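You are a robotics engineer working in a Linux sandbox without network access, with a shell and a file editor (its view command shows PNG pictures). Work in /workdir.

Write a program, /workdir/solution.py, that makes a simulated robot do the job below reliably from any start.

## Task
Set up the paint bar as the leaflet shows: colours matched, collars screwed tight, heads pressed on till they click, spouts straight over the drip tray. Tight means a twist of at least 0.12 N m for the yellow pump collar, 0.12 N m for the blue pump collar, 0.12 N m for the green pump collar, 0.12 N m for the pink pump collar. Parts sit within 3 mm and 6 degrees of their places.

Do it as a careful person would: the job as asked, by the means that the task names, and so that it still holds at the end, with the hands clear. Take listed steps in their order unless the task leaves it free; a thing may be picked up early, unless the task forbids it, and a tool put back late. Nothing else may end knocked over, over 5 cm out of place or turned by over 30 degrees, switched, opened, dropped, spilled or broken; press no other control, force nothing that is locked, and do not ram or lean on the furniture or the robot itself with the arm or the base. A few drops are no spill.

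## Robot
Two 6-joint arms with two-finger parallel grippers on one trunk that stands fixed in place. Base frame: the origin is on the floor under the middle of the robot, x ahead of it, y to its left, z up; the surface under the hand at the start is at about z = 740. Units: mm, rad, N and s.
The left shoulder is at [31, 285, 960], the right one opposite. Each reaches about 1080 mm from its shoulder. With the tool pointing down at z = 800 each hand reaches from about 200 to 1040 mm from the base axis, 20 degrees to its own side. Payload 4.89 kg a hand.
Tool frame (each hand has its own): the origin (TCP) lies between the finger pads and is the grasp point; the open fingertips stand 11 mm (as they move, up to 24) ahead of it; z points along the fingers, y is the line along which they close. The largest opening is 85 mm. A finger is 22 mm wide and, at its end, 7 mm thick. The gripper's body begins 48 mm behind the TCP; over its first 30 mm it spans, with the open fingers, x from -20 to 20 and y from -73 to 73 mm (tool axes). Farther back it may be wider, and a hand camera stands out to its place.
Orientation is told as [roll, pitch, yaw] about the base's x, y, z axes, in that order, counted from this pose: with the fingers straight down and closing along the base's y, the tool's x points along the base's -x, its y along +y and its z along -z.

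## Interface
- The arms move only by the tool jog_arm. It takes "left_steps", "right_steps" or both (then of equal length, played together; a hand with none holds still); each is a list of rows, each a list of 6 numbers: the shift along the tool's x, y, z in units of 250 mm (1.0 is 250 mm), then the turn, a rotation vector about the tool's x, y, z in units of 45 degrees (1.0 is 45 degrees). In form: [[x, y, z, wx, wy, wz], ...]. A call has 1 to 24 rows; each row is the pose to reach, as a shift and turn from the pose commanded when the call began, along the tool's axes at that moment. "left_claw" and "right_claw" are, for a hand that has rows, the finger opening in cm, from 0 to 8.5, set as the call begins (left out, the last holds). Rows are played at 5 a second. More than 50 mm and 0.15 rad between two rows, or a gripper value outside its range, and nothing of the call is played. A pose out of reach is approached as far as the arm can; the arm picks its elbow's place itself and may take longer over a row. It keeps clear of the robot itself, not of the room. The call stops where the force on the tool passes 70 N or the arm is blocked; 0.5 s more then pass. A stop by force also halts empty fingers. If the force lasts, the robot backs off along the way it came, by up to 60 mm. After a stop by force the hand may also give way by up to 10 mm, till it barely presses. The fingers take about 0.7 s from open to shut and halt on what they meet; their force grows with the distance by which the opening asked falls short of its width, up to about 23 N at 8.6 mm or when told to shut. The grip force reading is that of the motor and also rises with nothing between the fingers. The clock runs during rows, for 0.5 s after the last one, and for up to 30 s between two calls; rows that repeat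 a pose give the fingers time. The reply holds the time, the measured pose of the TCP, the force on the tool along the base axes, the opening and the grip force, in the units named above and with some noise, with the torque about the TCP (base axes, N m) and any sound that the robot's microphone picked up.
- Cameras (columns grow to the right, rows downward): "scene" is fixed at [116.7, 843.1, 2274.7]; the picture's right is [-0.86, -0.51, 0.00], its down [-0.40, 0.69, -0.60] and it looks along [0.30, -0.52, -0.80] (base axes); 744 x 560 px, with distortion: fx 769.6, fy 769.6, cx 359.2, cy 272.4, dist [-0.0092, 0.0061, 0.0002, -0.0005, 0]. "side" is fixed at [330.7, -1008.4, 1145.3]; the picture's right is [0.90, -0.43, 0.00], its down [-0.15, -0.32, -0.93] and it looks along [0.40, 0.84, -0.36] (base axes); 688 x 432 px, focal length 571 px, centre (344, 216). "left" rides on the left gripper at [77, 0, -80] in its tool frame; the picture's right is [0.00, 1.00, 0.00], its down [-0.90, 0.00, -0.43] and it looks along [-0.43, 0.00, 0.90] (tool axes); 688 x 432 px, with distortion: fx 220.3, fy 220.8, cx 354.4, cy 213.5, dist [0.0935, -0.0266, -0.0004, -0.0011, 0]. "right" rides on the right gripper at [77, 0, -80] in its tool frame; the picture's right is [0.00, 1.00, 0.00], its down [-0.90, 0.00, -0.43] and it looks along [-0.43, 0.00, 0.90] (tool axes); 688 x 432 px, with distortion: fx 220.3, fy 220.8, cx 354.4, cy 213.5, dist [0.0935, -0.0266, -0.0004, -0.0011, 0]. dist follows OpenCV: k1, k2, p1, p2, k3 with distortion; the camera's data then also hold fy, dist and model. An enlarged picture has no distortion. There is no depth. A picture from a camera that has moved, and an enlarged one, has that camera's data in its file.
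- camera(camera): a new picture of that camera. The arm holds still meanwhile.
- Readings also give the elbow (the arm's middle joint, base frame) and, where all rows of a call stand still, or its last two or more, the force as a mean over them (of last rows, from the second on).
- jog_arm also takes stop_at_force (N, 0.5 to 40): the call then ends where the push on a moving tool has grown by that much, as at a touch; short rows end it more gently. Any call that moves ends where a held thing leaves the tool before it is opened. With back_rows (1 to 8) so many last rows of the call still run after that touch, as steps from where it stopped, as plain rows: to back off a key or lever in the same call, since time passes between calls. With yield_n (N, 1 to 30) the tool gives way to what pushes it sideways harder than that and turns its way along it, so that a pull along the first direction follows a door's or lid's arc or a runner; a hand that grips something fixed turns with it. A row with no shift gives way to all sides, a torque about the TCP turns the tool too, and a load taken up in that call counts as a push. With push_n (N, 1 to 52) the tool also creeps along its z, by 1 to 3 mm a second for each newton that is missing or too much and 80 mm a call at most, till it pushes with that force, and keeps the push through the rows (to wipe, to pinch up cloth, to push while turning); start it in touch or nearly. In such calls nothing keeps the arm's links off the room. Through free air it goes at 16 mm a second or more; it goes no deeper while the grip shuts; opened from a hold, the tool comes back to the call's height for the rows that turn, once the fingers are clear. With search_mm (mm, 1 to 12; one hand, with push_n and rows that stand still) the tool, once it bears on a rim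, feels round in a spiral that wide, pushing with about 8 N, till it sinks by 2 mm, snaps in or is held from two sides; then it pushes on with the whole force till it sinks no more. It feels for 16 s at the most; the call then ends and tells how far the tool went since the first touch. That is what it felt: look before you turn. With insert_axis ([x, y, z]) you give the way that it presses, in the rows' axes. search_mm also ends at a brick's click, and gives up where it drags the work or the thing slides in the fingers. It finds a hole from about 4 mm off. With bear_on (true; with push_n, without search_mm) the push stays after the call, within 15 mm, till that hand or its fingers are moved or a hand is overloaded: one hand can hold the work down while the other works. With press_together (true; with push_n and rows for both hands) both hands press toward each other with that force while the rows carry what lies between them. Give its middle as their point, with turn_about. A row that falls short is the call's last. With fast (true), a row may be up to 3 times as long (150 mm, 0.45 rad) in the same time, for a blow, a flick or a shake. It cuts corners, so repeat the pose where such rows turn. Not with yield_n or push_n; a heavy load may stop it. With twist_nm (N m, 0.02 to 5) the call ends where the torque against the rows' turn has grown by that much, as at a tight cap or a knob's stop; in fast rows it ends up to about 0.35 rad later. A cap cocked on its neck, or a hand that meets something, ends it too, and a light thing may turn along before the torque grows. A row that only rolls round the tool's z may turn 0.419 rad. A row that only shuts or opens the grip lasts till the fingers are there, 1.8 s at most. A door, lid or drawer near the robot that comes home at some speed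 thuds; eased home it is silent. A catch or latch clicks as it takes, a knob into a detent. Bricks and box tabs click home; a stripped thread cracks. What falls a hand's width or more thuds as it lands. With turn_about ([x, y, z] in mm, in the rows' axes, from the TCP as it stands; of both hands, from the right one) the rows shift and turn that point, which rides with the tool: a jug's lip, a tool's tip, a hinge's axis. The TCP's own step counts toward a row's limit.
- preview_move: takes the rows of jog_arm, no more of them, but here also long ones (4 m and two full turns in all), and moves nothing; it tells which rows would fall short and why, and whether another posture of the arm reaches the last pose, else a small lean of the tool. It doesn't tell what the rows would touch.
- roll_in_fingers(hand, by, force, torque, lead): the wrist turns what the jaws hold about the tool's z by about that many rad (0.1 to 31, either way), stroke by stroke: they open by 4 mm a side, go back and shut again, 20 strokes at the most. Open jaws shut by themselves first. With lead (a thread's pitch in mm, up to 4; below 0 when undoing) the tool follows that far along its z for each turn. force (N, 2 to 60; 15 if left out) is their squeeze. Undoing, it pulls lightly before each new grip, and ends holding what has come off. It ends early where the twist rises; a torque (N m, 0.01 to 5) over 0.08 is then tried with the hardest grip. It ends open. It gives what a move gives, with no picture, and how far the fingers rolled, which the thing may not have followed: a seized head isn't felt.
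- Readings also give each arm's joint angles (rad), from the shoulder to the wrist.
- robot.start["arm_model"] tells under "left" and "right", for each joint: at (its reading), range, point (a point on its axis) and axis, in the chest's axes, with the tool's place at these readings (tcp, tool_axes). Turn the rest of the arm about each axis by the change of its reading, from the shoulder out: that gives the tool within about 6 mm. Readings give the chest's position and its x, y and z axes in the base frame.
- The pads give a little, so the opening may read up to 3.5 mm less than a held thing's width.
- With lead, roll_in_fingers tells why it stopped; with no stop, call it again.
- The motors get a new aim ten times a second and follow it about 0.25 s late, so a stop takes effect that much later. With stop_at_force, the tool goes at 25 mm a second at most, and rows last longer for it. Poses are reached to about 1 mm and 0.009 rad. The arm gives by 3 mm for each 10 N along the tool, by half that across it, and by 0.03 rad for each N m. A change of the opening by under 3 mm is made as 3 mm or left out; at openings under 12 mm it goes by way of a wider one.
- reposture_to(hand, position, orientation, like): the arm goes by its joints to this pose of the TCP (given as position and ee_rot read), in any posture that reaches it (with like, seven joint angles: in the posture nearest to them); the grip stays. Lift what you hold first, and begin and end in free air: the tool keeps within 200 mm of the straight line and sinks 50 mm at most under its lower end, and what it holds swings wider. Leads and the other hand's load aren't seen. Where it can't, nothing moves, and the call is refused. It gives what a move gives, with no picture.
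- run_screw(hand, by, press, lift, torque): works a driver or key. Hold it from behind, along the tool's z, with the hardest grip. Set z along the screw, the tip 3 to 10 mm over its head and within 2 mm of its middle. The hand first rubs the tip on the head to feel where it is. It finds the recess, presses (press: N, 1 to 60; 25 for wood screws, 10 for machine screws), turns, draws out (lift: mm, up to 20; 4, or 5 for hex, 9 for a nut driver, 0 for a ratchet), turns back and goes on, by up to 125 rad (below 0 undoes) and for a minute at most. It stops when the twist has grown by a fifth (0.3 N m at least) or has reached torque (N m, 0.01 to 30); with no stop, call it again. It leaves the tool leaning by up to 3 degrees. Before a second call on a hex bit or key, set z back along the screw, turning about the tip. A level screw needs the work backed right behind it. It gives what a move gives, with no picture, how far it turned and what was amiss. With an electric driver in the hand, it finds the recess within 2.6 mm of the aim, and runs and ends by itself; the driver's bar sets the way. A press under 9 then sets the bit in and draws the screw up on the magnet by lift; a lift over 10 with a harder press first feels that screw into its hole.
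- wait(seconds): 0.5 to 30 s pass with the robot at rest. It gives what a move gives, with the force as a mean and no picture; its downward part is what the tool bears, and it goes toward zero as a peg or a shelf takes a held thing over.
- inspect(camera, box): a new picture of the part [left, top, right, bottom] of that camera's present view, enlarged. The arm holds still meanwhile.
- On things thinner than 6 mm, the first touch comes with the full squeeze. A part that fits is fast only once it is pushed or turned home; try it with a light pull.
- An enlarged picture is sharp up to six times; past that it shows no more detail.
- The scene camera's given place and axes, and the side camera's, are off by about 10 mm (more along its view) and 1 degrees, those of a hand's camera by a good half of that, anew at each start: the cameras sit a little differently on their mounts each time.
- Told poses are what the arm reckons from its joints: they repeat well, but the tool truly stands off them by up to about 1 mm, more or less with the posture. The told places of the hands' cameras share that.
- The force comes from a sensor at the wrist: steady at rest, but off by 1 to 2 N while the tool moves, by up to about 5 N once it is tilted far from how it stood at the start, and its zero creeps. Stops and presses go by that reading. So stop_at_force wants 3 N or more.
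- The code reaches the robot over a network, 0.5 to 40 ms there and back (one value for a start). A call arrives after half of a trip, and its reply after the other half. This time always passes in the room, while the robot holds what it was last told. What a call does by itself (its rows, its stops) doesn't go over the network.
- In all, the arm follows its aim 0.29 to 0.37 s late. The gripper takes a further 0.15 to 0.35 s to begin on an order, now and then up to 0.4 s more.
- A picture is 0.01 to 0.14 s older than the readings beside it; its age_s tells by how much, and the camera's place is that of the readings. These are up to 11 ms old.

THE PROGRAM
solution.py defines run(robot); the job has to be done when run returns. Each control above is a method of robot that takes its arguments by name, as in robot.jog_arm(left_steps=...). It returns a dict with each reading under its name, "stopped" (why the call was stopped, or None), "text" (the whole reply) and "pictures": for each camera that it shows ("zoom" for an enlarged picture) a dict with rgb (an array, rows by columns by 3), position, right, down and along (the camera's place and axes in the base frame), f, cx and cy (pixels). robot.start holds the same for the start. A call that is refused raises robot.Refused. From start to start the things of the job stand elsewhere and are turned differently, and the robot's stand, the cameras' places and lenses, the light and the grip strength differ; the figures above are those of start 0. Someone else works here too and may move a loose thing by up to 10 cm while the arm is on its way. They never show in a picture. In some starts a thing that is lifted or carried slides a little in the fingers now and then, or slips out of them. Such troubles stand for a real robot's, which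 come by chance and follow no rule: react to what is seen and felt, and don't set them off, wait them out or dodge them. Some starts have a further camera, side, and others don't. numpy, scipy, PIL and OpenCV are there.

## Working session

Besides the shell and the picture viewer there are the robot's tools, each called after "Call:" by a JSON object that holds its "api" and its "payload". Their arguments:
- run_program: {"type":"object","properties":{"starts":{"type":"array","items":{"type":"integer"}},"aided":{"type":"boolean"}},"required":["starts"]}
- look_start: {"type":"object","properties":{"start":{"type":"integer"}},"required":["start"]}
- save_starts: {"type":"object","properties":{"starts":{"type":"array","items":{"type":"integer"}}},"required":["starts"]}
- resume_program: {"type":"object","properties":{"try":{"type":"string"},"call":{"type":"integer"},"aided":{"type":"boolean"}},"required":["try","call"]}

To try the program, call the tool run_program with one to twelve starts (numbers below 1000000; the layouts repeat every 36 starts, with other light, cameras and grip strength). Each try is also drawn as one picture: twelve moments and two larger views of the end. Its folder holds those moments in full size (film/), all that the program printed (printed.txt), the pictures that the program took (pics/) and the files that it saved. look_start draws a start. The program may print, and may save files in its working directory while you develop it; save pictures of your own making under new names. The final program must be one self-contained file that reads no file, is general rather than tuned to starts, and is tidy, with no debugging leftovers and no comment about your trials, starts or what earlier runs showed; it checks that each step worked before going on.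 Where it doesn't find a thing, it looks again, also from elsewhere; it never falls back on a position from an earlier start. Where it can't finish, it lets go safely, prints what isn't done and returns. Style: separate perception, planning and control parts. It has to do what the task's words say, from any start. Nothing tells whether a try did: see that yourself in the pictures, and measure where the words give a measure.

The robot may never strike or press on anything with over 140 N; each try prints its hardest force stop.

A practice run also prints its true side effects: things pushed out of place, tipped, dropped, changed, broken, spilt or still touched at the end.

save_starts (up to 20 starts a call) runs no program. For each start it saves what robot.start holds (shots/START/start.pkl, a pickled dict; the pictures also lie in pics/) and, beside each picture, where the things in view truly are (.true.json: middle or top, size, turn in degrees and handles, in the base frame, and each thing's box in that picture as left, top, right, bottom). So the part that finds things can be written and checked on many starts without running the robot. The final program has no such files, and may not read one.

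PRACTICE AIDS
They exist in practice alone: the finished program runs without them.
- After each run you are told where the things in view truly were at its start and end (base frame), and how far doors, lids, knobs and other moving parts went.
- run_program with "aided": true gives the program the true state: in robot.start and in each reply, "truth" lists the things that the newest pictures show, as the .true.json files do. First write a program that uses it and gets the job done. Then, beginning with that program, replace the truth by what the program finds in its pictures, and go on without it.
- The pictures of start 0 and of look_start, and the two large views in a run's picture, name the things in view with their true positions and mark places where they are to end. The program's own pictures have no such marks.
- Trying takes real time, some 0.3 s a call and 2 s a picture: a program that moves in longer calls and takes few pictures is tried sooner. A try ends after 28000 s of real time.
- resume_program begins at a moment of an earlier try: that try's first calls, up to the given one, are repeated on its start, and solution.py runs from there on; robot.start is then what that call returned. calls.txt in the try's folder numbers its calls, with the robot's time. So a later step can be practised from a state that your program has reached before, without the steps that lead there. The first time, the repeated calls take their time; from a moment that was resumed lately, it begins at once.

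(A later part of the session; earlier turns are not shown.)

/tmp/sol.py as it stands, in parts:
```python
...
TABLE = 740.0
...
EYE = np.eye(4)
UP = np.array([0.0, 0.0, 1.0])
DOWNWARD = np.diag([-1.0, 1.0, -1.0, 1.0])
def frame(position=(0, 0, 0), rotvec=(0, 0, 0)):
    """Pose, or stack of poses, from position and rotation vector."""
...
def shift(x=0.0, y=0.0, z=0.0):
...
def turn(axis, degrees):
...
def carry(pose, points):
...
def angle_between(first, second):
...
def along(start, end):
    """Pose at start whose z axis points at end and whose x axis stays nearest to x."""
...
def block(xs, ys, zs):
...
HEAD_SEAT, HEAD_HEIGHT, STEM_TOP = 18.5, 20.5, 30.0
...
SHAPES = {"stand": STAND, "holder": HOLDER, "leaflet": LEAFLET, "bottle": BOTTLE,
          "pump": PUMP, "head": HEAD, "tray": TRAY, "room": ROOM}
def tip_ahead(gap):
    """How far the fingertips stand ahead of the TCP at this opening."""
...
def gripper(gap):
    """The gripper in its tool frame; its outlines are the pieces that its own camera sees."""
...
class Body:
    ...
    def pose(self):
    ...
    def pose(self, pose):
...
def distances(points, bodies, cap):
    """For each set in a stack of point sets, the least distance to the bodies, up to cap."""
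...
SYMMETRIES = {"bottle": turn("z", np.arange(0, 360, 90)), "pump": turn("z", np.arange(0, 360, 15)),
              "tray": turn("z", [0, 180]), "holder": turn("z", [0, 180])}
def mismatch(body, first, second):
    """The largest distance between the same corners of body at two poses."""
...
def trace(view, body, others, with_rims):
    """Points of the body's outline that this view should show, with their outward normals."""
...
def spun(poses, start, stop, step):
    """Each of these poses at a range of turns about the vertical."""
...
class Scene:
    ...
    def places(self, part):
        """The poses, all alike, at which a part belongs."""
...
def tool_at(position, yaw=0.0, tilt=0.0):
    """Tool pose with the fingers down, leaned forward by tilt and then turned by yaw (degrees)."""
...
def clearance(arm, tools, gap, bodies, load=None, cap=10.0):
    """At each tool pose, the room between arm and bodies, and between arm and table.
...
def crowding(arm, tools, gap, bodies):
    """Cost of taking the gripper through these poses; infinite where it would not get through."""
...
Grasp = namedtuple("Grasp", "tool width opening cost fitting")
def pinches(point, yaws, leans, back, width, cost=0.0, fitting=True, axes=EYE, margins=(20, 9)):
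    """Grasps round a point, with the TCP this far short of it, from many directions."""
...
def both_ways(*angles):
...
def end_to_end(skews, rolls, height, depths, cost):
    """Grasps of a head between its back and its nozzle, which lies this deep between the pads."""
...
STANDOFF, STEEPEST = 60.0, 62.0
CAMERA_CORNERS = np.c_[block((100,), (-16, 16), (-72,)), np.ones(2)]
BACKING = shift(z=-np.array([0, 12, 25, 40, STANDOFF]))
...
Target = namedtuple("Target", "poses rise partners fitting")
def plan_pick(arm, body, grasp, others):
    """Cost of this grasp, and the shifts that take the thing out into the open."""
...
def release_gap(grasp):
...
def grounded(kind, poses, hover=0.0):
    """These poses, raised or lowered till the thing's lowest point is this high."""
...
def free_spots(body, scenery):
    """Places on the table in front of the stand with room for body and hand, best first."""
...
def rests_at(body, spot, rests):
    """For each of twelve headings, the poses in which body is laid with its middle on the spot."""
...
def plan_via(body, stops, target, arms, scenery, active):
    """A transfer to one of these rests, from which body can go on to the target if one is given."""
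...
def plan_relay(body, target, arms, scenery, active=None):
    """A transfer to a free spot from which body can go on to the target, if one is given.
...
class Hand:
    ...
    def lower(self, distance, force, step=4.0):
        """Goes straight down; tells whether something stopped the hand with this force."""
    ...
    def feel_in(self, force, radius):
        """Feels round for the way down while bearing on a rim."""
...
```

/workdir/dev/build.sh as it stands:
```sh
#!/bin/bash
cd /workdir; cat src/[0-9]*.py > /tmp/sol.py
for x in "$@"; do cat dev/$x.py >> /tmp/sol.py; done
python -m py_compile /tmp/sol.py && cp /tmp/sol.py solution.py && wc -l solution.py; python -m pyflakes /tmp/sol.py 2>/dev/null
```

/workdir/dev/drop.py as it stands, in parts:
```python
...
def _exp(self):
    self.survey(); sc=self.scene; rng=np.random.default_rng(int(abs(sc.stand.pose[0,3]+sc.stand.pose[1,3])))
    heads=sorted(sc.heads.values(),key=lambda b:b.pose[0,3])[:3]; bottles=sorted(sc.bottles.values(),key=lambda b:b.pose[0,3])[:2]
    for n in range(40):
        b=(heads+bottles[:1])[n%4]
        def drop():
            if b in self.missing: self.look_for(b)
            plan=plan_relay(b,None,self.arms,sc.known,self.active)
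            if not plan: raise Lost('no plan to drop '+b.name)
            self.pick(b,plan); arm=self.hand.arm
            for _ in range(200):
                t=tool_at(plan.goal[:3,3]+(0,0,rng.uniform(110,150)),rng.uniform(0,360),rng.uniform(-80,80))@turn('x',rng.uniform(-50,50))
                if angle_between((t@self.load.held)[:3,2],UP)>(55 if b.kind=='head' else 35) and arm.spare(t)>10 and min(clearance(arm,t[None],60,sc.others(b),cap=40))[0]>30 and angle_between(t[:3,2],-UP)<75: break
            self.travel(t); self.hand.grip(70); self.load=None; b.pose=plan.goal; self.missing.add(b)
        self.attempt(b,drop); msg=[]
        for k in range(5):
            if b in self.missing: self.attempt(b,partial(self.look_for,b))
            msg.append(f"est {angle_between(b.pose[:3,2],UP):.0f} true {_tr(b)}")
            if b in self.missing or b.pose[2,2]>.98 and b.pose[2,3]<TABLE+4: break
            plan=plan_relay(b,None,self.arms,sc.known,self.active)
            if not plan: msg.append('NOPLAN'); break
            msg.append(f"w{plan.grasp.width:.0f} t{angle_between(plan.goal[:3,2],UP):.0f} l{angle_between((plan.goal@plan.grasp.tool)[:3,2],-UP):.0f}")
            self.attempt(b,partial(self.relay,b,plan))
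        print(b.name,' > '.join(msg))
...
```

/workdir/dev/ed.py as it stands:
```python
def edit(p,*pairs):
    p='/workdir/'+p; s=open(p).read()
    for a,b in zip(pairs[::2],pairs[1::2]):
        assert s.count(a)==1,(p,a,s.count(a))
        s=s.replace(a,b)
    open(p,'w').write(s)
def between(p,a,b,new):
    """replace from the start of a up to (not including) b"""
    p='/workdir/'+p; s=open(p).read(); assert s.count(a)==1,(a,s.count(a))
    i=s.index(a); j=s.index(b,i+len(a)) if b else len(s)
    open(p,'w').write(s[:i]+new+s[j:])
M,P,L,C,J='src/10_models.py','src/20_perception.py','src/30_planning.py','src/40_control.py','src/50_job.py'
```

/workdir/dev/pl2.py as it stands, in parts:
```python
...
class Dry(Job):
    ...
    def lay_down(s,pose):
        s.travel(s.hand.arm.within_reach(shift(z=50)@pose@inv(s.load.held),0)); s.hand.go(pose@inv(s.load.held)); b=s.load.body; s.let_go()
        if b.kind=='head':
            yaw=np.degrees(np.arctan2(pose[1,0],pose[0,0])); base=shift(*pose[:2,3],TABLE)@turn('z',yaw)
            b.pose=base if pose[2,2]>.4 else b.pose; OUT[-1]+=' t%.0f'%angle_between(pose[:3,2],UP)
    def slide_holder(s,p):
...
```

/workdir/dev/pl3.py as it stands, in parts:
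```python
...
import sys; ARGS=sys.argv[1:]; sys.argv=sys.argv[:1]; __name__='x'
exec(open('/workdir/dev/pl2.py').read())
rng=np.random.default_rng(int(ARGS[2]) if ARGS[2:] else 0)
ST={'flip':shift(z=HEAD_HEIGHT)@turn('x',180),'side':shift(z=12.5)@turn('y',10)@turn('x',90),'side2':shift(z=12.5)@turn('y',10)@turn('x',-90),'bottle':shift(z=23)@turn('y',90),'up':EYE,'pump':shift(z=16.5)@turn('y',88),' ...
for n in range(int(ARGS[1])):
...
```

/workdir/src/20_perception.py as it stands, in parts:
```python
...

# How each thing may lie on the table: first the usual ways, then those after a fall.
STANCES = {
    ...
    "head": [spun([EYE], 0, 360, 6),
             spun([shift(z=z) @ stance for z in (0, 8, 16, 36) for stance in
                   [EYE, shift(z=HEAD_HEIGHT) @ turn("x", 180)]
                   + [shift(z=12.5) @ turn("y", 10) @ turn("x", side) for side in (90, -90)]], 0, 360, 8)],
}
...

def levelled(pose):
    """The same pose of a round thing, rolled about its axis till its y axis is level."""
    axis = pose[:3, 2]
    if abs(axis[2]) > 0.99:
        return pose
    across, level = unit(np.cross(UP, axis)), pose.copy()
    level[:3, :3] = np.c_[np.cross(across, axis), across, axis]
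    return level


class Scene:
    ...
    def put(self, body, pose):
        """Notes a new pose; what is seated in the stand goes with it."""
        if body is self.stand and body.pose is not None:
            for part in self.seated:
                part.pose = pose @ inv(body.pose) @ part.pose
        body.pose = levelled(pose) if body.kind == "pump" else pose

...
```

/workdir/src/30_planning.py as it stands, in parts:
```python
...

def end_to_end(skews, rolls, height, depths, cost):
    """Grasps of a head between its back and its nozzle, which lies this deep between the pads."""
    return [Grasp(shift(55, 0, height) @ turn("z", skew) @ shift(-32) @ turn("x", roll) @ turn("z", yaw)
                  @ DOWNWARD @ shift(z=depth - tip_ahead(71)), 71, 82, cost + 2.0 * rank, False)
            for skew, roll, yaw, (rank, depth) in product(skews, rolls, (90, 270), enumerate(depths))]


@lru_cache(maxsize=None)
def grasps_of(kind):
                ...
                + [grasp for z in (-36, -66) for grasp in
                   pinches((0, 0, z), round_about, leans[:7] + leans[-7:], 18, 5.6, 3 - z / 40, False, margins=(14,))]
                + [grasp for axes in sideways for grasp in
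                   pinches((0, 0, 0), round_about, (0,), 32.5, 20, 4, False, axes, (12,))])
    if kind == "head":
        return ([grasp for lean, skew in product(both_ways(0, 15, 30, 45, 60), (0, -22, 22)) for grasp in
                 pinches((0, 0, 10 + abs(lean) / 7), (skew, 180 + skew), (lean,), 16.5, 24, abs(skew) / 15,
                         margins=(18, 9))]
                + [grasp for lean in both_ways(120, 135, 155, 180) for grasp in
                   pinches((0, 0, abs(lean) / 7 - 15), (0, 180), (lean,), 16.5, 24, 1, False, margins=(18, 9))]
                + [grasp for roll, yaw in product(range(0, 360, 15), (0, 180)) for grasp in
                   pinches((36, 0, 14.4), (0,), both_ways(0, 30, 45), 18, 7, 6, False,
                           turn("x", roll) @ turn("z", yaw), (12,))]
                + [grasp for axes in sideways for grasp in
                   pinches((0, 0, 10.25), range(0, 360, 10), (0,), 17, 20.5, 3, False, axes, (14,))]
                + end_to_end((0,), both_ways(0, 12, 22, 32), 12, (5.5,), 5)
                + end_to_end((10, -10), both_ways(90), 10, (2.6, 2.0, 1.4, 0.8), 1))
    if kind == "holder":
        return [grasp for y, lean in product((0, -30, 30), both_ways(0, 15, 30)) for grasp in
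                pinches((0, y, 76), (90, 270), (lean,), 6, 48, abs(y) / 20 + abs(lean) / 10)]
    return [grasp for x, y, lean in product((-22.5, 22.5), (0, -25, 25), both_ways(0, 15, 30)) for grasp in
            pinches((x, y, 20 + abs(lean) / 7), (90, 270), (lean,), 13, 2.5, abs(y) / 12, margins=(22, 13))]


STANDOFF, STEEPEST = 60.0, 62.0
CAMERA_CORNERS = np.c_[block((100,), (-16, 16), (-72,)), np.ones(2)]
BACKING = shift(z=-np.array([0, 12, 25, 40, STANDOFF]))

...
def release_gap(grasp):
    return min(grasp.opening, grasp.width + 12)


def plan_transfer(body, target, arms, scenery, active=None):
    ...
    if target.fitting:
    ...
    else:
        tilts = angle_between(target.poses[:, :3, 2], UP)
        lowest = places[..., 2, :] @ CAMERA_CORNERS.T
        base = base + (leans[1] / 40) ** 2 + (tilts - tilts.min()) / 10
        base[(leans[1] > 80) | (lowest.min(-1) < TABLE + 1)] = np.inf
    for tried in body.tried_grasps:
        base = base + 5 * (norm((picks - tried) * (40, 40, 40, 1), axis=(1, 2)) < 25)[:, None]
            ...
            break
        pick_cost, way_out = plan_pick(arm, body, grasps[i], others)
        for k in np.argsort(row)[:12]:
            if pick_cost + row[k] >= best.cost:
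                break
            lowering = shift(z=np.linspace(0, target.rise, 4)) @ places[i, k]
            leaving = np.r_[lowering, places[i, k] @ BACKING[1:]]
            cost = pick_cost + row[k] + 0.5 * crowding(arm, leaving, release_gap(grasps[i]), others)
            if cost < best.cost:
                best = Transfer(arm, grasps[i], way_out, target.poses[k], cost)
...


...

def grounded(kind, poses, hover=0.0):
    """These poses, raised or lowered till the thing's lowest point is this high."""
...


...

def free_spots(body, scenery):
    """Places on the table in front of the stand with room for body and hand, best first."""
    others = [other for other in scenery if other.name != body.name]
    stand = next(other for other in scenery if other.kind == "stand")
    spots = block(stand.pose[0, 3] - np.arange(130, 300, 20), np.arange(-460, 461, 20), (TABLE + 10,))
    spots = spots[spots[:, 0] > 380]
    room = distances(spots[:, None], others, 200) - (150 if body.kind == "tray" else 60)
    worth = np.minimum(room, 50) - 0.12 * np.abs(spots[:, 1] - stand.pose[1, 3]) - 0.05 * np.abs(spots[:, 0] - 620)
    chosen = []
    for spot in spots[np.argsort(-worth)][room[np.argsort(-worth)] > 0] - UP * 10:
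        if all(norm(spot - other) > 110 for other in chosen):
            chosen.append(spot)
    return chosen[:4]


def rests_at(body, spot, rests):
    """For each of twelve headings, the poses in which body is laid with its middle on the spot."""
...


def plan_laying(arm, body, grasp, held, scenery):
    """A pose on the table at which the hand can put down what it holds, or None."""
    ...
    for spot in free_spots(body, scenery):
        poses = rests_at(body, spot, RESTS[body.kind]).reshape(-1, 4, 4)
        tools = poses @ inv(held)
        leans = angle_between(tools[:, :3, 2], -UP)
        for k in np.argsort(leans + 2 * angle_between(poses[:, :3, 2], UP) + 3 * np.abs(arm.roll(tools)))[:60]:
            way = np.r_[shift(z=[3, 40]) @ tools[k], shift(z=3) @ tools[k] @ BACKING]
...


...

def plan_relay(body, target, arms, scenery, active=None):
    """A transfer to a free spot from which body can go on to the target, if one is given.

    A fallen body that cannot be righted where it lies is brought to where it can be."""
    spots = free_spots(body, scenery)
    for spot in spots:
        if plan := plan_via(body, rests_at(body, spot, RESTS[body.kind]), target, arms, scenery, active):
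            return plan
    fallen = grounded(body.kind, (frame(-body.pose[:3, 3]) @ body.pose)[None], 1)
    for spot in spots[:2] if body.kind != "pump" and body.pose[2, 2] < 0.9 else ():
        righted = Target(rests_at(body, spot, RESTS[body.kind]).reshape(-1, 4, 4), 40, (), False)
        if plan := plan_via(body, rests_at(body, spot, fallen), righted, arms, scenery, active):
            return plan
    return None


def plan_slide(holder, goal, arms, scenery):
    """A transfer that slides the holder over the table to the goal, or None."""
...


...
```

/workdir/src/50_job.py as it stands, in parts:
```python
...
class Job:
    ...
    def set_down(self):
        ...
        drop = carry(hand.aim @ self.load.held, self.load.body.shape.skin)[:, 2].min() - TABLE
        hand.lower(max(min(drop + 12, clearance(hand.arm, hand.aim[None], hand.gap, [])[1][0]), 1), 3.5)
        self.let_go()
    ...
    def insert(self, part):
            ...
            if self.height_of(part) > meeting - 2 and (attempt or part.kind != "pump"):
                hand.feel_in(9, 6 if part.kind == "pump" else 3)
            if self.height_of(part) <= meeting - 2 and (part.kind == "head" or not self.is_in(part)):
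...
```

```bash
cd /workdir && cat > /tmp/e.py <<'EOF'
exec(open('dev/ed.py').read())
edit(P,'''def levelled(pose):
''','''def resting(up, height):
    """The pose in which this direction of a thing points up and its origin is this high."""
    return shift(z=height) @ inv(along((0, 0, 0), up))


FALLEN = {"head": [resting((-0.157, side, -0.05), 12.3) for side in (0.985, -0.985)]
          + [resting(-UP, HEAD_HEIGHT)],
          "bottle": list(resting((1, 0, 0), 23) @ SYMMETRIES["bottle"])}


def settled(body, pose):
    """The pose in which a fallen body rests on the table, if there is one near this pose."""
    for stance in FALLEN.get(body.kind, ()):
        spin = pose[:2, :3] @ stance[:2, :3].T
        rest = frame(rotvec=UP * np.arctan2(spin[1, 0] - spin[0, 1], spin.trace())) @ stance
        rest = shift(*carry(pose - rest, body.shape.box).mean(0)[:2], TABLE) @ rest
        if mismatch(body, pose, rest) < 5.5:
            return rest
    return pose


def levelled(pose):
''','''levelled(pose) if body.kind == "pump" else pose''','''levelled(pose) if body.kind == "pump" else settled(body, pose)''',
'''HEAD_HEIGHT) @ turn("x", 180)]
                   + [shift(z=12.5) @ turn("y", 10) @ turn("x", side) for side in (90, -90)]], 0, 360, 8)],''','''HEAD_HEIGHT) @ turn("x", 180)]
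                   + [shift(z=12.5) @ turn("y", 10) @ turn("x", side) for side in (90, -90)]], 0, 360, 8)],''')
# move the stances above their use
s=open(P).read()
i=s.index('def resting('); j=s.index('def settled(')
blk=s[i:j]; s=s[:i]+s[j:]
k=s.index('# How each thing may lie on the table')
s=s[:k]+blk.rstrip('\n')+'\n'+s[k:]
s=s.replace('''spun([shift(z=z) @ stance for z in (0, 8, 16, 36) for stance in
                   [EYE, shift(z=HEAD_HEIGHT) @ turn("x", 180)]
                   + [shift(z=12.5) @ turn("y", 10) @ turn("x", side) for side in (90, -90)]], 0, 360, 8)],''','''spun([shift(z=z) @ stance for z in (0, 8, 16, 36) for stance in [EYE] + FALLEN["head"]], 0, 360, 8)],''')
open(P,'w').write(s)
between(L,'''                + [grasp for lean in both_ways(120, 135, 155, 180) for grasp in''','''    if kind == "holder":''',
'''                + [grasp for lean in both_ways(120, 135, 155, 180) for grasp in
                   pinches((0, 0, abs(lean) / 7 - 15), (0, 180), (lean,), 16.5, 24, 1, False, margins=(18, 9))]
                + [grasp for roll, yaw in product(range(0, 360, 15), (0, 180)) for grasp in
                   pinches((36, 0, 14.4), (0,), both_ways(0, 30, 45), 18, 7, 6, False,
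                           turn("x", roll) @ turn("z", yaw), (12,))]
                + [grasp for axes, yaw in product(sideways, (0, 180)) for grasp in
                   pinches((26, 0, 14.6), (0,), both_ways(0, 9), 20.5, 7, 6, False, axes @ turn("z", yaw), (12,))]
                + [grasp for axes, (back, cost) in product(sideways, ((17, 3), (22, 4))) for grasp in
                   pinches((0, 0, 10.25), range(0, 360, 10), (0,), back, 20.5, cost, False, axes, (14,))]
                + end_to_end(both_ways(0, 12, 22, 32), 12, 5.5, 5)
                + end_to_end(both_ways(125, 135, 145), 8, 3.5, 2))
''')
between(L,'def end_to_end(','@lru_cache','''def end_to_end(rolls, height, depth, cost):
    """Grasps of a head between its back and its nozzle, which lies this deep between the pads."""
    return [Grasp(shift(23, 0, height) @ turn("x", roll) @ turn("z", yaw) @ DOWNWARD
                  @ shift(z=depth - tip_ahead(71)), 71, 82, cost, False)
            for roll, yaw in product(rolls, (90, 270))]


''')
edit(L,'''CAMERA_CORNERS = np.c_[block((100,), (-16, 16), (-72,)), np.ones(2)]
''','',
'''STANDOFF, STEEPEST = 60.0, 62.0''','''STANDOFF, STEEPEST, HIGHEST_DROP = 60.0, 62.0, 7.0''',
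'''    return min(grasp.opening, grasp.width + 12)''','''    return min(grasp.opening, grasp.width + (12 if grasp.fitting or grasp.width > 22 else 8))''',
'''        lowest = places[..., 2, :] @ CAMERA_CORNERS.T
        base = base + (leans[1] / 40) ** 2 + (tilts - tilts.min()) / 10
        base[(leans[1] > 80) | (lowest.min(-1) < TABLE + 1)] = np.inf
''','''        base = base + np.where(leans[1] > 80, np.inf, (leans[1] / 40) ** 2) + (tilts - tilts.min()) / 10
''',
'''        pick_cost, way_out = plan_pick(arm, body, grasps[i], others)
        for k in np.argsort(row)[:12]:
            if pick_cost + row[k] >= best.cost:
                break
            lowering = shift(z=np.linspace(0, target.rise, 4)) @ places[i, k]
            leaving = np.r_[lowering, places[i, k] @ BACKING[1:]]
            cost = pick_cost + row[k] + 0.5 * crowding(arm, leaving, release_gap(grasps[i]), others)
''','''        gap = release_gap(grasps[i])
        drops = np.maximum(TABLE + 1.5 - carry(places[i], gripper(round(gap)).skin)[..., 2].min(1), 0)
        row = np.where(drops > HIGHEST_DROP, np.inf, row + drops / 2)
        pick_cost, way_out = plan_pick(arm, body, grasps[i], others) if row.min() < best.cost else (np.inf, None)
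        for k in np.argsort(row)[:12]:
            if pick_cost + row[k] >= best.cost:
                break
            place = shift(z=drops[k]) @ places[i, k]
            leaving = np.r_[shift(z=np.linspace(0, target.rise, 4)) @ place, place @ BACKING[1:]]
            cost = pick_cost + row[k] + 0.5 * crowding(arm, leaving, gap, others)
''')
between(L,'def grounded(','def free_spots','''def grounded(kind, poses):
    """These poses, raised or lowered till the thing's lowest point is at zero."""
    return shift(z=-carry(poses, SHAPES[kind].skin)[..., 2].min(-1)) @ poses


# How a thing is laid down, in stages from the way it should lie to the way that is farthest from it.
# A stage has groups of poses; let go in any pose of a group, the thing comes to rest in the first.
RESTS = {
    "tray": [[EYE[None]]],
    "pump": [[grounded("pump", turn("y", 90) @ SYMMETRIES["pump"])]],
    "bottle": [[EYE[None]], [np.array(FALLEN["bottle"])]],
    "head": [[grounded("head", turn("x", [0, 25, -25, 30, -30, 35, -35]))],
             [np.r_[[stance], grounded("head", turn("x", side * np.array([90, 100])))]
              for stance, side in zip(FALLEN["head"], (1, -1))],
             [FALLEN["head"][2][None]]],
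}


''')
between(L,'def rests_at(','def plan_laying','''def rests_at(body, spot, stage):
    """The groups of this stage, at twelve headings each, with the body's middle on the spot."""
    return np.concatenate([frame(spot) @ turn("z", np.arange(0, 360, 30))[:, None]
                           @ frame(-carry(rests[0], body.shape.box).mean(0) * (1, 1, 0)) @ rests
                           for rests in stage])


''')
edit(L,'''        poses = rests_at(body, spot, RESTS[body.kind]).reshape(-1, 4, 4)
        tools''','''        poses = np.concatenate([rests_at(body, spot, stage).reshape(-1, 4, 4) for stage in RESTS[body.kind]])
        tools''',
'''        for k in np.argsort(leans + 2 * angle_between(poses[:, :3, 2], UP) + 3 * np.abs(arm.roll(tools)))[:60]:''',
'''        costs = leans + 2 * angle_between(poses[:, :3, 2], UP) + 3 * np.abs(arm.roll(tools))
        for k in [k for k in np.argsort(costs) if leans[k] < 75][:60]:''')
between(L,'def plan_relay(','def plan_slide','''def plan_relay(body, target, arms, scenery, active=None):
    """A transfer to a free spot from which body can go on to the target, if one is given.

    A fallen body that cannot be righted at once is laid so that it can be next."""
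    spots = free_spots(body, scenery)
    fallen = round(angle_between(body.pose[:3, 2], UP) / 90)
    for stage in RESTS[body.kind][:fallen + 1] if spots else ():
        stops = [rests_at(body, spot, stage) for spot in spots]
        for rests in stops:
            if plan := plan_via(body, rests, target, arms, scenery, active):
                return plan
        target = Target(np.reshape(stops[:2], (-1, 4, 4)), 40, (), False)
    return None


''')
edit(J,'''        hand.lower(max(min(drop + 12, clearance(hand.arm, hand.aim[None], hand.gap, [])[1][0]), 1), 3.5)''',
'''        height = clearance(hand.arm, hand.aim[None], release_gap(self.load.grasp), [])[1][0]
        hand.lower(max(min(drop + 12, height - 0.5), 1), 3.5)''',
'''hand.feel_in(9, 6 if part.kind == "pump" else 3)''','''hand.feel_in(9, 6 if part.kind == "pump" else 3 + 1.5 * attempt)''')
edit('dev/pl2.py','''            b.pose=base if pose[2,2]>.4 else b.pose; OUT''','''            side=FALLEN['head'][int(pose[2,1]<0)]; yaw-=np.degrees(np.arctan2(side[1,0],side[0,0]))
            b.pose=base if pose[2,2]>.7 else shift(*pose[:2,3],TABLE)@turn('z',yaw)@side if pose[2,2]>-.7 else pose; OUT''')
edit('dev/pl3.py',"""'side':shift(z=12.5)@turn('y',10)@turn('x',90),'side2':shift(z=12.5)@turn('y',10)@turn('x',-90)""","""'side':FALLEN['head'][0],'side2':FALLEN['head'][1]""")
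EOF
python /tmp/e.py && dev/build.sh && head -20 dev/lib.py && (timeout 280 python dev/pl3.py side 8 & timeout 280 python dev/pl3.py flip 6 1; wait)
```

```text
2044 solution.py
```

```bash
cd /workdir && echo 'exit 0' >> dev/build.sh; head -12 dev/lib.py | cut -c1-200; export OMP_NUM_THREADS=1; (timeout 280 python dev/pl3.py side 10 > /tmp/a.txt 2>&1 & timeout 280 python dev/pl3.py flip 8 1 > /tmp/b.txt 2>&1; wait); cat /tmp/a.txt /tmp/b.txt
```

```text
import os; os.environ["OMP_NUM_THREADS"]="1"; os.environ["OPENBLAS_NUM_THREADS"]="1"
import sys,time; sys.path.insert(0,'/workdir/dev')
from common import *
for _f in sorted(glob.glob('/workdir/src/[0-9]*.py')): exec(compile(open(_f).read(),_f,'exec'))
np.set_printoptions(precision=2,suppress=True,linewidth=170)
PAL=np.array([(0,0,0),(0,0,0),(110,110,110),(255,255,255),(200,150,90),(90,40,20),(255,230,0),(30,80,255),(0,180,0),(255,110,180)],np.uint8)
def true_body(t):
    n=t['name']; c=np.array(t['centre'],float); yaw=t['yaw']; col=next((k for k in COLOURS if k in n),None)
    if 'holder' in n: return Body('holder',None,shift(c[0],c[1],TABLE)@turn('z',yaw+90))
    if 'stand' in n: return Body('stand',None,shift(c[0],c[1],TABLE)@turn('z',yaw+90))
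    if 'tray' in n: return Body('tray',None,shift(c[0],c[1],c[2]-10)@turn('z',yaw+90))
    if 'bottle' in n: return Body('bottle',col,shift(*c)@turn('z',yaw)@turn('x',t['tilt'])@shift(z=-49.3))
30 [ 596. -505.] rel [-113. -515.] 1s r w7/19 3>55 c13 t35 
6 [917. 117.] rel [158. 207.] 0s l w7/19 3>55 c14 t35 
22 [881. 347.] rel [172. 287.] 0s l w7/19 3>55 c13 t35 
14 [496. 253.] rel [-263.  243.] 0s l w7/19 3>55 c13 t35 
3 [ 492. -413.] rel [-217. -373.] 0s r w7/19 3>55 c13 t35 
18 [ 744. -128.] rel [  35. -188.] 0s r w7/19 3>55 c13 t35 
28 [ 627. -401.] rel [ -32. -461.] 0s r w7/19 3>55 c13 t35 
30 [ 881. -156.] rel [ 172. -166.] 0s r w7/19 3>55 c13 t35 
9 [512. 366.] rel [-147.  256.] 0s l w7/19 3>55 c13 t35 
11 [ 812. -486.] rel [ 153. -546.] 0s r w7/19 3>55 c13 t35 
17 [ 840. -391.] rel [ 181. -401.] 15s r w71/82 35>55 c6 t90; r w7/19 3>55 c12 t35 
8 [704. 360.] rel [-105.  350.] 11s l w71/82 35>55 c6 t90; l w7/19 3>55 c12 t35 
23 [492. 279.] rel [-217.  169.] 11s l w71/82 35>55 c6 t90; l w7/19 3>55 c12 t35 
29 [ 897. -216.] rel [  88. -226.] 67s slide holder r w48/68 0>0 c0[  0. -70.   0.]; r w71/82 35>55 c5 t90; r w7/19 3>55 c12 t35 
35 [ 673. -326.] rel [ -86. -336.] 12s r w71/82 35>55 c6 t90; r w7/19 3>55 c12 t35 
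0 [893. 247.] rel [184. 287.] 10s l w71/82 35>55 c6 t90; l w7/19 3>55 c12 t35 
33 [573. 517.] rel [-286.  557.] 10s l w71/82 35>55 c6 t90; l w7/19 3>55 c12 t35 
10 [779. 304.] rel [ 20. 344.] 10s l w71/82 35>55 c6 t90; l w7/19 3>55 c12 t35 
```

```bash
cd /workdir && cat > /tmp/e.py <<'EOF'
exec(open('dev/ed.py').read())
between(L,'def free_spots(','def rests_at','''def free_spots(body, scenery):
    """Places on the table with room for body and hand, best first: near the stand, far from the edge."""
    others = [other for other in scenery if other.name != body.name]
    stand = next(other for other in scenery if other.kind == "stand")
    spots = block(np.arange(400, stand.pose[0, 3] + 30, 20), np.arange(-460, 461, 20), (TABLE + 10,))
    room = distances(spots[:, None], others, 200) - (150 if body.kind == "tray" else 60)
    worth = np.minimum(room, 50) - 0.12 * np.abs(spots[:, 1] - stand.pose[1, 3])
    worth -= 0.05 * np.abs(spots[:, 0] - 620) + 0.25 * np.maximum(520 - spots[:, 0], 0)
    chosen = []
    for spot in spots[np.argsort(-worth)][room[np.argsort(-worth)] > 0] - UP * 10:
        if all(norm(spot - other) > 110 for other in chosen):
            chosen.append(spot)
    return chosen[:4]


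''')
edit('dev/drop.py','''            for _ in range(200):
                t=tool_at(plan.goal[:3,3]+(0,0,rng.uniform(110,150)),''','''            for _ in range(600):
                t=tool_at(plan.goal[:3,3]+(0,0,rng.uniform(55,110)),''',
'''min(clearance(arm,t[None],60,sc.others(b),cap=40))[0]>30''','''min(clearance(arm,t[None],70,sc.others(b),carry(self.load.held,b.shape.skin),cap=40))[0]>22''',
'''b=(heads+bottles[:1])[n%4]''','''b=heads[n%3]''')
EOF
python /tmp/e.py && dev/build.sh hook drop; (timeout 560 python dev/pl2.py $(seq 0 17) > /tmp/a.txt 2>&1 & timeout 560 python dev/pl2.py $(seq 18 35) > /tmp/b.txt 2>&1; wait); cat /tmp/a.txt /tmp/b.txt | sed -E 's/stroke [a-z]+ [0-9]+\/[0-9]+;? ?//g' | cut -c1-220
```

```text
2156 solution.py
0 13s relay yellow pump r w33/50 2>0 c0; relay blue pump r w33/50 17>15 c2
1 21s relay yellow pump r w33/50 2>0 c2; relay blue pump r w6/20 2>0 c5; relay pink pump r w6/20 0>0 c4
2 12s relay pink pump r w33/50 2>0 c0; relay yellow pump r w9/23 15>0 c3
3 9s yellow pump r w33/50 35>55 c13; relay pink pump r w33/50 0>0 c0
4 21s relay green pump r w33/50 13>15 c1; relay blue pump r w6/20 0>0 c5; relay yellow pump r w20/32 15>0 c7; pink head r w24/42 15>15 c11; relay green head r w71/82 22>22 c9 t0
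5 76s relay pink pump r w33/50 2>0 c0; relay blue pump r w33/50 17>15 c0; slide holder r w48/68 0>0 c0[ 0.    0.   -0.79]; relay green pump r w6/20 2>0 c4; slide holder r w48/68 0>0 c0[0.   0.   0.79]
6 22s relay pink pump r w33/50 2>0 c2; relay blue pump r w33/50 15>0 c1; relay yellow pump r w33/50 17>15 c2; relay green pump r w20/32 15>0 c4
7 10s relay green pump r w6/20 15>0 c4
8 56s relay yellow head r w24/42 30>30 c5 t0; relay yellow pump r w33/50 13>15 c4; relay green pump r w6/20 2>0 c5; relay pink pump r w20/32 0>0 c6
9 17s yellow pump r w33/41 43>45 c11; relay blue pump l w33/50 2>0 c0; relay pink pump l w6/20 0>0 c4
10 20s relay yellow pump r w33/41 17>15 c3; relay blue pump l w33/50 2>0 c4; relay pink pump r w6/20 15>0 c6
11 22s pink pump r w33/41 43>45 c16; relay blue pump r w33/50 2>0 c0; relay yellow pump r w33/50 2>0 c0; relay green pump r w6/20 15>0 c4
12 13s relay blue pump r w33/50 32>30 c3; relay yellow pump l w6/20 2>0 c4
13 22s relay green pump r w33/50 2>0 c2; relay yellow pump r w6/20 2>0 c4; relay blue pump r w20/32 2>0 c4
14 112s relay blue pump l w20/32 30>0 c6; relay pink pump r w20/32 15>0 c9; slide holder r w48/68 0>0 c0[ 0.    0.   -0.79]; relay green pump r w6/20 47>15 c8; slide holder r w48/68 0>0 c0[0.   0.   0.79]
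15 9s relay green pump r w33/50 2>0 c0; relay blue pump r w33/50 13>15 c1
16 10s pink pump r w33/41 33>55 c15; relay yellow pump r w6/20 3>0 c4; relay green pump r w6/20 20>15 c4
17 5s relay pink pump r w33/50 2>0 c0
18 32s relay pink pump l w33/50 15>15 c0; relay green pump r w33/50 2>0 c2; relay yellow pump r w33/50 17>15 c0; relay blue pump r w20/32 15>0 c7
19 14s relay green pump r w6/20 15>0 c6; relay blue pump r w9/23 30>0 c4; relay yellow head r w24/42 0>0 c3 t0
20 11s relay blue pump l w6/20 13>15 c6; relay blue head r w71/82 0>0 c7 t0; relay green head r w71/82 32>32 c10 t0
21 14s relay pink pump r w33/50 0>0 c3; relay green pump r w9/23 15>0 c4; yellow head r w24/33 15>15 c12; relay green head r w71/82 22>22 c7 t0
22 25s relay yellow pump r w33/50 17>15 c2; relay pink pump r w33/50 13>15 c3; relay blue pump r w6/20 23>15 c7
23 22s relay yellow pump l w33/50 17>15 c0; relay pink pump r w33/50 2>0 c2; relay green pump r w9/23 15>0 c3
24 17s relay green pump r w33/50 2>0 c2; relay pink pump r w33/50 17>15 c1; relay yellow pump r w33/50 15>0 c4
25 10s yellow pump r w33/41 33>55 c14; relay pink pump l w33/50 0>0 c0; relay blue pump r w6/20 20>15 c7
26 13s pink pump r w33/50 33>55 c13; relay yellow pump r w33/50 0>0 c0; relay blue pump r w6/20 2>0 c4
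27 15s relay blue pump r w33/50 2>0 c0; relay pink pump r w6/20 0>0 c7
28 17s green pump r w33/41 43>45 c11; yellow pump r w33/41 33>55 c12; relay pink pump r w9/23 0>0 c3; relay blue pump r w9/23 2>0 c3
29 26s relay blue pump r w33/50 13>15 c2; relay pink bottle l w24/42 52>52 c11; relay pink pump r w33/50 2>0 c0; relay yellow pump r w20/32 15>0 c4
30 11s relay pink pump r w33/50 2>0 c0; relay blue pump r w6/20 2>0 c4
31 10s relay pink pump r w33/50 17>15 c0; slide holder r w48/68 0>0 c0[-70.   0.   0.]; slide holder r w48/68 0>0 c0[70.  0.  0.]
32 21s relay pink pump l w33/50 15>15 c0; relay green pump r w33/50 2>0 c2; relay blue pump r w33/50 2>0 c0; relay yellow pump r w20/32 2>0 c6
33 18s relay blue pump l w6/20 32>30 c8; relay blue bottle l w46/66 60>60 c8; relay yellow pump r w6/20 2>0 c4; relay pink pump r w6/20 23>15 c6
34 11s relay blue pump r w33/50 2>0 c0; relay yellow pump r w33/50 13>15 c0
35 6s relay yellow pump r w33/50 2>0 c0
```

Call:
{"api": "run_program", "payload": {"starts": [3,30,15], "aided": true}}

```text
start 3: the program ran to its end; ended at 1055 s after 494 calls; force stops 0; side effects: none; picture: runs/016_start3/film.png
truly, at the start (base frame, mm): drip tray middle [814.0, 176.0, 750.0], turned 4.0 degrees; square yellow bottle middle [849.0, 410.0, 789.0], turned 154.0 degrees; square blue bottle middle [653.0, 353.0, 789.0], turned -71.0 degrees; square green bottle middle [773.0, 290.0, 789.0], turned -94.0 degrees; square pink bottle middle [904.0, 275.0, 789.0], turned -149.0 degrees; yellow pump collar middle [770.0, -240.0, 756.0], turned -64.0 degrees; yellow pump head middle [660.0, -556.0, 750.0], turned 49.0 degrees; blue pump collar middle [609.0, -508.0, 756.0], turned -179.0 degrees; blue pump head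 middle [705.0, -319.0, 750.0], turned -94.0 degrees; green pump collar middle [602.0, -316.0, 756.0], turned 113.0 degrees; green pump head middle [611.0, -407.0, 750.0], turned -119.0 degrees; pink pump collar middle [845.0, -58.0, 756.0], turned -26.0 degrees; pink pump head middle [529.0, -118.0, 750.0], turned 64.0 degrees; paint bar stand middle [709.0, -40.0, 758.0], turned -90.0 degrees; pump holder middle [799.0, -375.0, 780.0], turned -90.0 degrees
truly, at the end (base frame, mm): drip tray middle [814.0, 176.0, 750.0], turned 4.0 degrees; square yellow bottle middle [849.0, 410.0, 789.0], turned 154.0 degrees; square blue bottle middle [653.0, 353.0, 789.0], turned -71.0 degrees; square green bottle middle [773.0, 290.0, 789.0], turned -94.0 degrees; square pink bottle middle [904.0, 275.0, 789.0], turned -149.0 degrees; yellow pump collar middle [770.0, -240.0, 756.0], turned -64.0 degrees; yellow pump head middle [509.0, -59.0, 750.0], turned -26.0 degrees; blue pump collar middle [609.0, -508.0, 756.0], turned -179.0 degrees; blue pump head middle [705.0, -319.0, 750.0], turned -94.0 degrees; green pump collar middle [602.0, -316.0, 756.0], turned 113.0 degrees; green pump head middle [633.0, 37.0, 757.0], turned 43.0 degrees; pink pump collar middle [845.0, -58.0, 756.0], turned -26.0 degrees; pink pump head middle [516.0, 157.0, 750.0], turned 151.0 degrees; paint bar stand middle [709.0, -40.0, 758.0], turned -90.0 degrees
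[134s #71] pink head est 180 true [523.0, -110.0, 750.0] tilt 180 > w71 t90 l55 > est 93 true [520.0, -36.0, 748.0] tilt 93 > w7 t35 l55 > est 0 true [514.0, -39.0, 750.0] tilt 0
[170s #86] green head est 0 true [499.0, -333.0, 750.0] tilt 0
[270s #134] yellow head est 180 true [514.0, 93.0, 750.0] tilt 180 > w71 t90 l55 > est 93 true [519.0, 117.0, 748.0] tilt 93 > w7 t35 l55 > est 0 true [527.0, 110.0, 750.0] tilt 0
[294s #147] pink head est 0 true [565.0, -121.0, 750.0] tilt 0
[387s #195] green head est 180 true [487.0, 4.0, 750.0] tilt 180 > w71 t90 l55 > est 93 true [464.0, -24.0, 748.0] tilt 93 > w7 t35 l55 > est 0 true [464.0, -31.0, 750.0] tilt 0
[439s #225] yellow head est 93 true [526.0, 61.0, 748.0] tilt 93 > w7 t35 l55 > est 0 true [531.0, 101.0, 750.0] tilt 0
[464s #238] pink head est 0 true [470.0, -156.0, 750.0] tilt 0
[488s #250] green head est 93 true [633.0, 37.0, 757.0] tilt 93 > NOPLAN
[566s #279] yellow head est 93 true [512.0, -68.0, 748.0] tilt 93 > w7 t35 l55 > est 0 true [541.0, -48.0, 750.0] tilt 0
[621s #309] pink head est 93 true [549.0, -258.0, 748.0] tilt 93 > w7 t35 l55 > est 0 true [508.0, -179.0, 750.0] tilt 0
[621s #309] no plan to drop green head
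[621s #309] green head est 93 true [633.0, 37.0, 757.0] tilt 93 > NOPLAN
[769s #373] yellow head est 180 true [383.0, -28.0, 750.0] tilt 180 > w71 t90 l55 > est 93 true [501.0, -46.0, 748.0] tilt 93 > w20 t35 l55 > est 93 true [506.0, -57.0, 748.0] tilt 93 > w7 t35 l55 > est 0 true [512.0, -39.0, 750.0] tilt 0
[859s #420] pink head est 180 true [562.0, -233.0, 750.0] tilt 180 > w71 t90 l55 > est 93 true [519.0, -206.0, 748.0] tilt 93 > w7 t35 l55 > est 0 true [519.0, -212.0, 750.0] tilt 0
[859s #420] no plan to drop green head
[859s #420] green head est 93 true [633.0, 37.0, 757.0] tilt 93 > NOPLAN
[937s #449] yellow head est 93 true [481.0, -71.0, 748.0] tilt 93 > w7 t35 l55 > est 0 true [521.0, -63.0, 750.0] tilt 0
[972s #465] pink head est 0 true [516.0, 157.0, 750.0] tilt 0
[972s #465] no plan to drop green head
[972s #465] green head est 93 true [633.0, 37.0, 757.0] tilt 93 > NOPLAN
[1055s #494] yellow head est 93 true [419.0, -97.0, 748.0] tilt 93 > w7 t35 l55 > est 0 true [509.0, -59.0, 750.0] tilt 0
ABORT
wall 1298 cpu 364 views 123

start 30: the program ran to its end; ended at 1049 s after 420 calls; force stops 0; side effects: none; picture: runs/016_start30/film.png
truly, at the start (base frame, mm): drip tray middle [742.0, 259.0, 750.0], turned -3.0 degrees; square yellow bottle middle [750.0, 367.0, 789.0], turned -129.0 degrees; square blue bottle middle [664.0, 373.0, 789.0], turned -88.0 degrees; square green bottle middle [863.0, 66.0, 789.0], turned 5.0 degrees; square pink bottle middle [570.0, 119.0, 789.0], turned 39.0 degrees; yellow pump collar middle [588.0, -252.0, 756.0], turned 129.0 degrees; yellow pump head middle [919.0, -276.0, 750.0], turned -138.0 degrees; blue pump collar middle [878.0, -433.0, 756.0], turned -55.0 degrees; blue pump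 head middle [472.0, -445.0, 750.0], turned -40.0 degrees; green pump collar middle [683.0, -389.0, 756.0], turned -124.0 degrees; green pump head middle [607.0, -467.0, 750.0], turned -80.0 degrees; pink pump collar middle [872.0, -146.0, 756.0], turned -7.0 degrees; pink pump head middle [677.0, -212.0, 750.0], turned -7.0 degrees; pump holder middle [799.0, -325.0, 780.0], turned -90.0 degrees; paint bar stand middle [709.0, 10.0, 758.0], turned -90.0 degrees
truly, at the end (base frame, mm): drip tray middle [742.0, 259.0, 750.0], turned -3.0 degrees; square yellow bottle middle [750.0, 367.0, 789.0], turned -129.0 degrees; square blue bottle middle [664.0, 373.0, 789.0], turned -88.0 degrees; square green bottle middle [863.0, 66.0, 789.0], turned 5.0 degrees; square pink bottle middle [570.0, 119.0, 789.0], turned 39.0 degrees; yellow pump collar middle [588.0, -252.0, 756.0], turned 129.0 degrees; yellow pump head middle [919.0, -276.0, 750.0], turned -138.0 degrees; blue pump collar middle [878.0, -433.0, 756.0], turned -55.0 degrees; blue pump head middle [474.0, -146.0, 748.0], turned 175.0 degrees; green pump collar middle [683.0, -389.0, 756.0], turned -124.0 degrees; green pump head middle [499.0, -166.0, 750.0], turned 71.0 degrees; pink pump collar middle [872.0, -146.0, 756.0], turned -7.0 degrees; pink pump head middle [495.0, 2.0, 750.0], turned -59.0 degrees; paint bar stand middle [709.0, 10.0, 758.0], turned -90.0 degrees
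474.0, -146.0, 748.0] tilt 93 > NOPLAN
[425s #196] no plan to drop green head
[425s #196] green head est 0 true [499.0, -166.0, 750.0] tilt 0
[508s #226] pink head est 93 true [480.0, 59.0, 748.0] tilt 93 > w7 t35 l55 > est 0 true [498.0, 1.0, 750.0] tilt 0
[508s #226] no plan to drop blue head
[508s #226] blue head est 93 true [474.0, -146.0, 748.0] tilt 93 > NOPLAN
[508s #226] no plan to drop green head
[508s #226] green head est 0 true [499.0, -166.0, 750.0] tilt 0
[559s #238] pink head est 0 true [549.0, -23.0, 750.0] tilt 0
[559s #238] no plan to drop blue head
[559s #238] blue head est 93 true [474.0, -146.0, 748.0] tilt 93 > NOPLAN
[559s #238] no plan to drop green head
[559s #238] green head est 0 true [499.0, -166.0, 750.0] tilt 0
[646s #269] pink head est 93 true [410.0, 178.0, 748.0] tilt 93 > w7 t35 l55 > est 0 true [501.0, 0.0, 750.0] tilt 0
[646s #269] no plan to drop blue head
[646s #269] blue head est 93 true [474.0, -146.0, 748.0] tilt 93 > NOPLAN
[646s #269] no plan to drop green head
[646s #269] green head est 0 true [499.0, -166.0, 750.0] tilt 0
[771s #317] pink head est 180 true [562.0, -7.0, 750.0] tilt 180 > w71 t90 l55 > est 93 true [504.0, -3.0, 748.0] tilt 93 > w7 t35 l55 > est 0 true [505.0, -11.0, 750.0] tilt 0
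[771s #317] no plan to drop blue head
[771s #317] blue head est 93 true [474.0, -146.0, 748.0] tilt 93 > NOPLAN
[771s #317] no plan to drop green head
[771s #317] green head est 0 true [499.0, -166.0, 750.0] tilt 0
[814s #324] the left hand was stopped on its way: stopped in row 8 (left hand): the held thing left the tool; the commanded pose is now the measured one
[850s #346] pink head est 93 true [501.0, 21.0, 748.0] tilt 93 > w7 t35 l55 > est 0 true [501.0, 2.0, 750.0] tilt 0
[850s #346] no plan to drop blue head
[850s #346] blue head est 93 true [474.0, -146.0, 748.0] tilt 93 > NOPLAN
[850s #346] no plan to drop green head
[850s #346] green head est 0 true [499.0, -166.0, 750.0] tilt 0
[973s #392] pink head est 180 true [605.0, -27.0, 750.0] tilt 180 > w71 t90 l45 > est 93 true [498.0, 3.0, 748.0] tilt 93 > w7 t35 l55 > est 0 true [507.0, 0.0, 750.0] tilt 0
[973s #392] no plan to drop blue head
[973s #392] blue head est 93 true [474.0, -146.0, 748.0] tilt 93 > NOPLAN
[973s #392] no plan to drop green head
[973s #392] green head est 0 true [499.0, -166.0, 750.0] tilt 0
[1049s #420] pink head est 93 true [553.0, -17.0, 748.0] tilt 93 > w7 t35 l55 > est 0 true [495.0, 2.0, 750.0] tilt 0
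ABORT
wall 1494 cpu 623 views 106

start 15: the program ran to its end; ended at 1021 s after 521 calls; force stops 0; side effects: none; picture: runs/016_start15/film.png
truly, at the start (base frame, mm): drip tray middle [786.0, 183.0, 750.0], turned 1.0 degrees; square yellow bottle middle [744.0, 279.0, 789.0], turned -152.0 degrees; square blue bottle middle [495.0, 100.0, 789.0], turned 114.0 degrees; square green bottle middle [534.0, 291.0, 789.0], turned -142.0 degrees; square pink bottle middle [763.0, 400.0, 789.0], turned 55.0 degrees; yellow pump collar middle [664.0, -259.0, 756.0], turned -84.0 degrees; yellow pump head middle [673.0, -317.0, 750.0], turned -94.0 degrees; blue pump collar middle [850.0, -233.0, 756.0], turned -138.0 degrees; blue pump head middle [898.0, -326.0, 750.0], turned 121.0 degrees; green pump collar middle [659.0, -529.0, 756.0], turned 68.0 degrees; green pump head middle [559.0, -77.0, 750.0], turned 135.0 degrees; pink pump collar middle [874.0, -122.0, 756.0], turned -161.0 degrees; pink pump head middle [472.0, -359.0, 750.0], turned 132.0 degrees; paint bar stand middle [709.0, -40.0, 758.0], turned -90.0 degrees; pump holder middle [784.0, -386.0, 780.0], turned -92.0 degrees
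truly, at the end (base frame, mm): drip tray middle [786.0, 183.0, 750.0], turned 1.0 degrees; square yellow bottle middle [744.0, 279.0, 789.0], turned -152.0 degrees; square blue bottle middle [495.0, 100.0, 789.0], turned 114.0 degrees; square green bottle middle [534.0, 291.0, 789.0], turned -142.0 degrees; square pink bottle middle [763.0, 400.0, 789.0], turned 55.0 degrees; yellow pump collar middle [664.0, -259.0, 756.0], turned -84.0 degrees; yellow pump head middle [470.0, -333.0, 750.0], turned 151.0 degrees; blue pump collar middle [850.0, -233.0, 756.0], turned -138.0 degrees; blue pump head middle [898.0, -326.0, 750.0], turned 121.0 degrees; green pump collar middle [659.0, -529.0, 756.0], turned 68.0 degrees; green pump head middle [521.0, -130.0, 750.0], turned 82.0 degrees; pink pump collar middle [874.0, -122.0, 756.0], turned -161.0 degrees; pink pump head middle [551.0, 6.0, 750.0], turned -83.0 degrees; paint bar stand middle [709.0, -40.0, 758.0], turned -90.0 degrees; pump holder middle [784.0, -386.0, 780.0], turned -92.0 degrees
[127s #64] the right hand fell short
[167s #90] pink head est 180 true [356.0, -35.0, 750.0] tilt 180 > w71 t100 l45 > est 93 true [418.0, -39.0, 748.0] tilt 93 > w7 t35 l55 > est 93 true [407.0, 8.0, 748.0] tilt 93 > w7 t35 l55 > est 0 true [418.0, -37.0, 750.0] tilt 0
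[192s #103] green head est 0 true [512.0, -82.0, 750.0] tilt 0
[214s #115] yellow head est 0 true [460.0, -197.0, 750.0] tilt 0
[238s #127] pink head est 0 true [526.0, -13.0, 750.0] tilt 0
[297s #158] green head est 93 true [544.0, -145.0, 748.0] tilt 93 > w7 t35 l55 > est 0 true [513.0, -115.0, 750.0] tilt 0
[326s #172] yellow head est 0 true [472.0, -359.0, 750.0] tilt 0
[420s #220] pink head est 180 true [425.0, -101.0, 750.0] tilt 180 > w71 t90 l55 > est 93 true [414.0, -39.0, 748.0] tilt 93 > w7 t35 l55 > est 0 true [418.0, -45.0, 750.0] tilt 0
[470s #249] green head est 93 true [451.0, -143.0, 748.0] tilt 93 > w7 t35 l55 > est 0 true [525.0, -122.0, 750.0] tilt 0
[473s #251] something has moved at the yellow head
[473s #251] yellow head est 0 true [472.0, -359.0, 750.0] tilt 0
[496s #263] pink head est 0 true [576.0, 37.0, 750.0] tilt 0
[553s #293] green head est 93 true [586.0, -83.0, 748.0] tilt 93 > w7 t35 l55 > est 0 true [508.0, -106.0, 750.0] tilt 0
[640s #339] yellow head est 180 true [545.0, -275.0, 750.0] tilt 180 > w71 t100 l45 > est 93 true [501.0, -259.0, 748.0] tilt 93 > w7 t35 l55 > est 0 true [499.0, -258.0, 750.0] tilt 0
[691s #368] pink head est 93 true [535.0, 37.0, 748.0] tilt 93 > w7 t35 l55 > est 0 true [559.0, 0.0, 750.0] tilt 0
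[834s #429] green head est 180 true [485.0, -205.0, 750.0] tilt 180 > w24 t180 l0 > est 180 true [520.0, -100.0, 750.0] tilt 180 > w71 t90 l55 > est 93 true [516.0, -104.0, 748.0] tilt 93 > w7 t35 l55 > est 0 true [522.0, -100.0, 750.0] tilt 0
[863s #443] yellow head est 0 true [470.0, -333.0, 750.0] tilt 0
[922s #474] pink head est 93 true [606.0, 8.0, 748.0] tilt 93 > w7 t35 l55 > est 0 true [551.0, 6.0, 750.0] tilt 0
[1021s #521] green head est 180 true [474.0, -39.0, 750.0] tilt 180 > w71 t90 l55 > est 93 true [521.0, -114.0, 748.0] tilt 93 > w7 t35 l55 > est 0 true [521.0, -130.0, 750.0] tilt 0
ABORT
wall 1027 cpu 114 views 132
```

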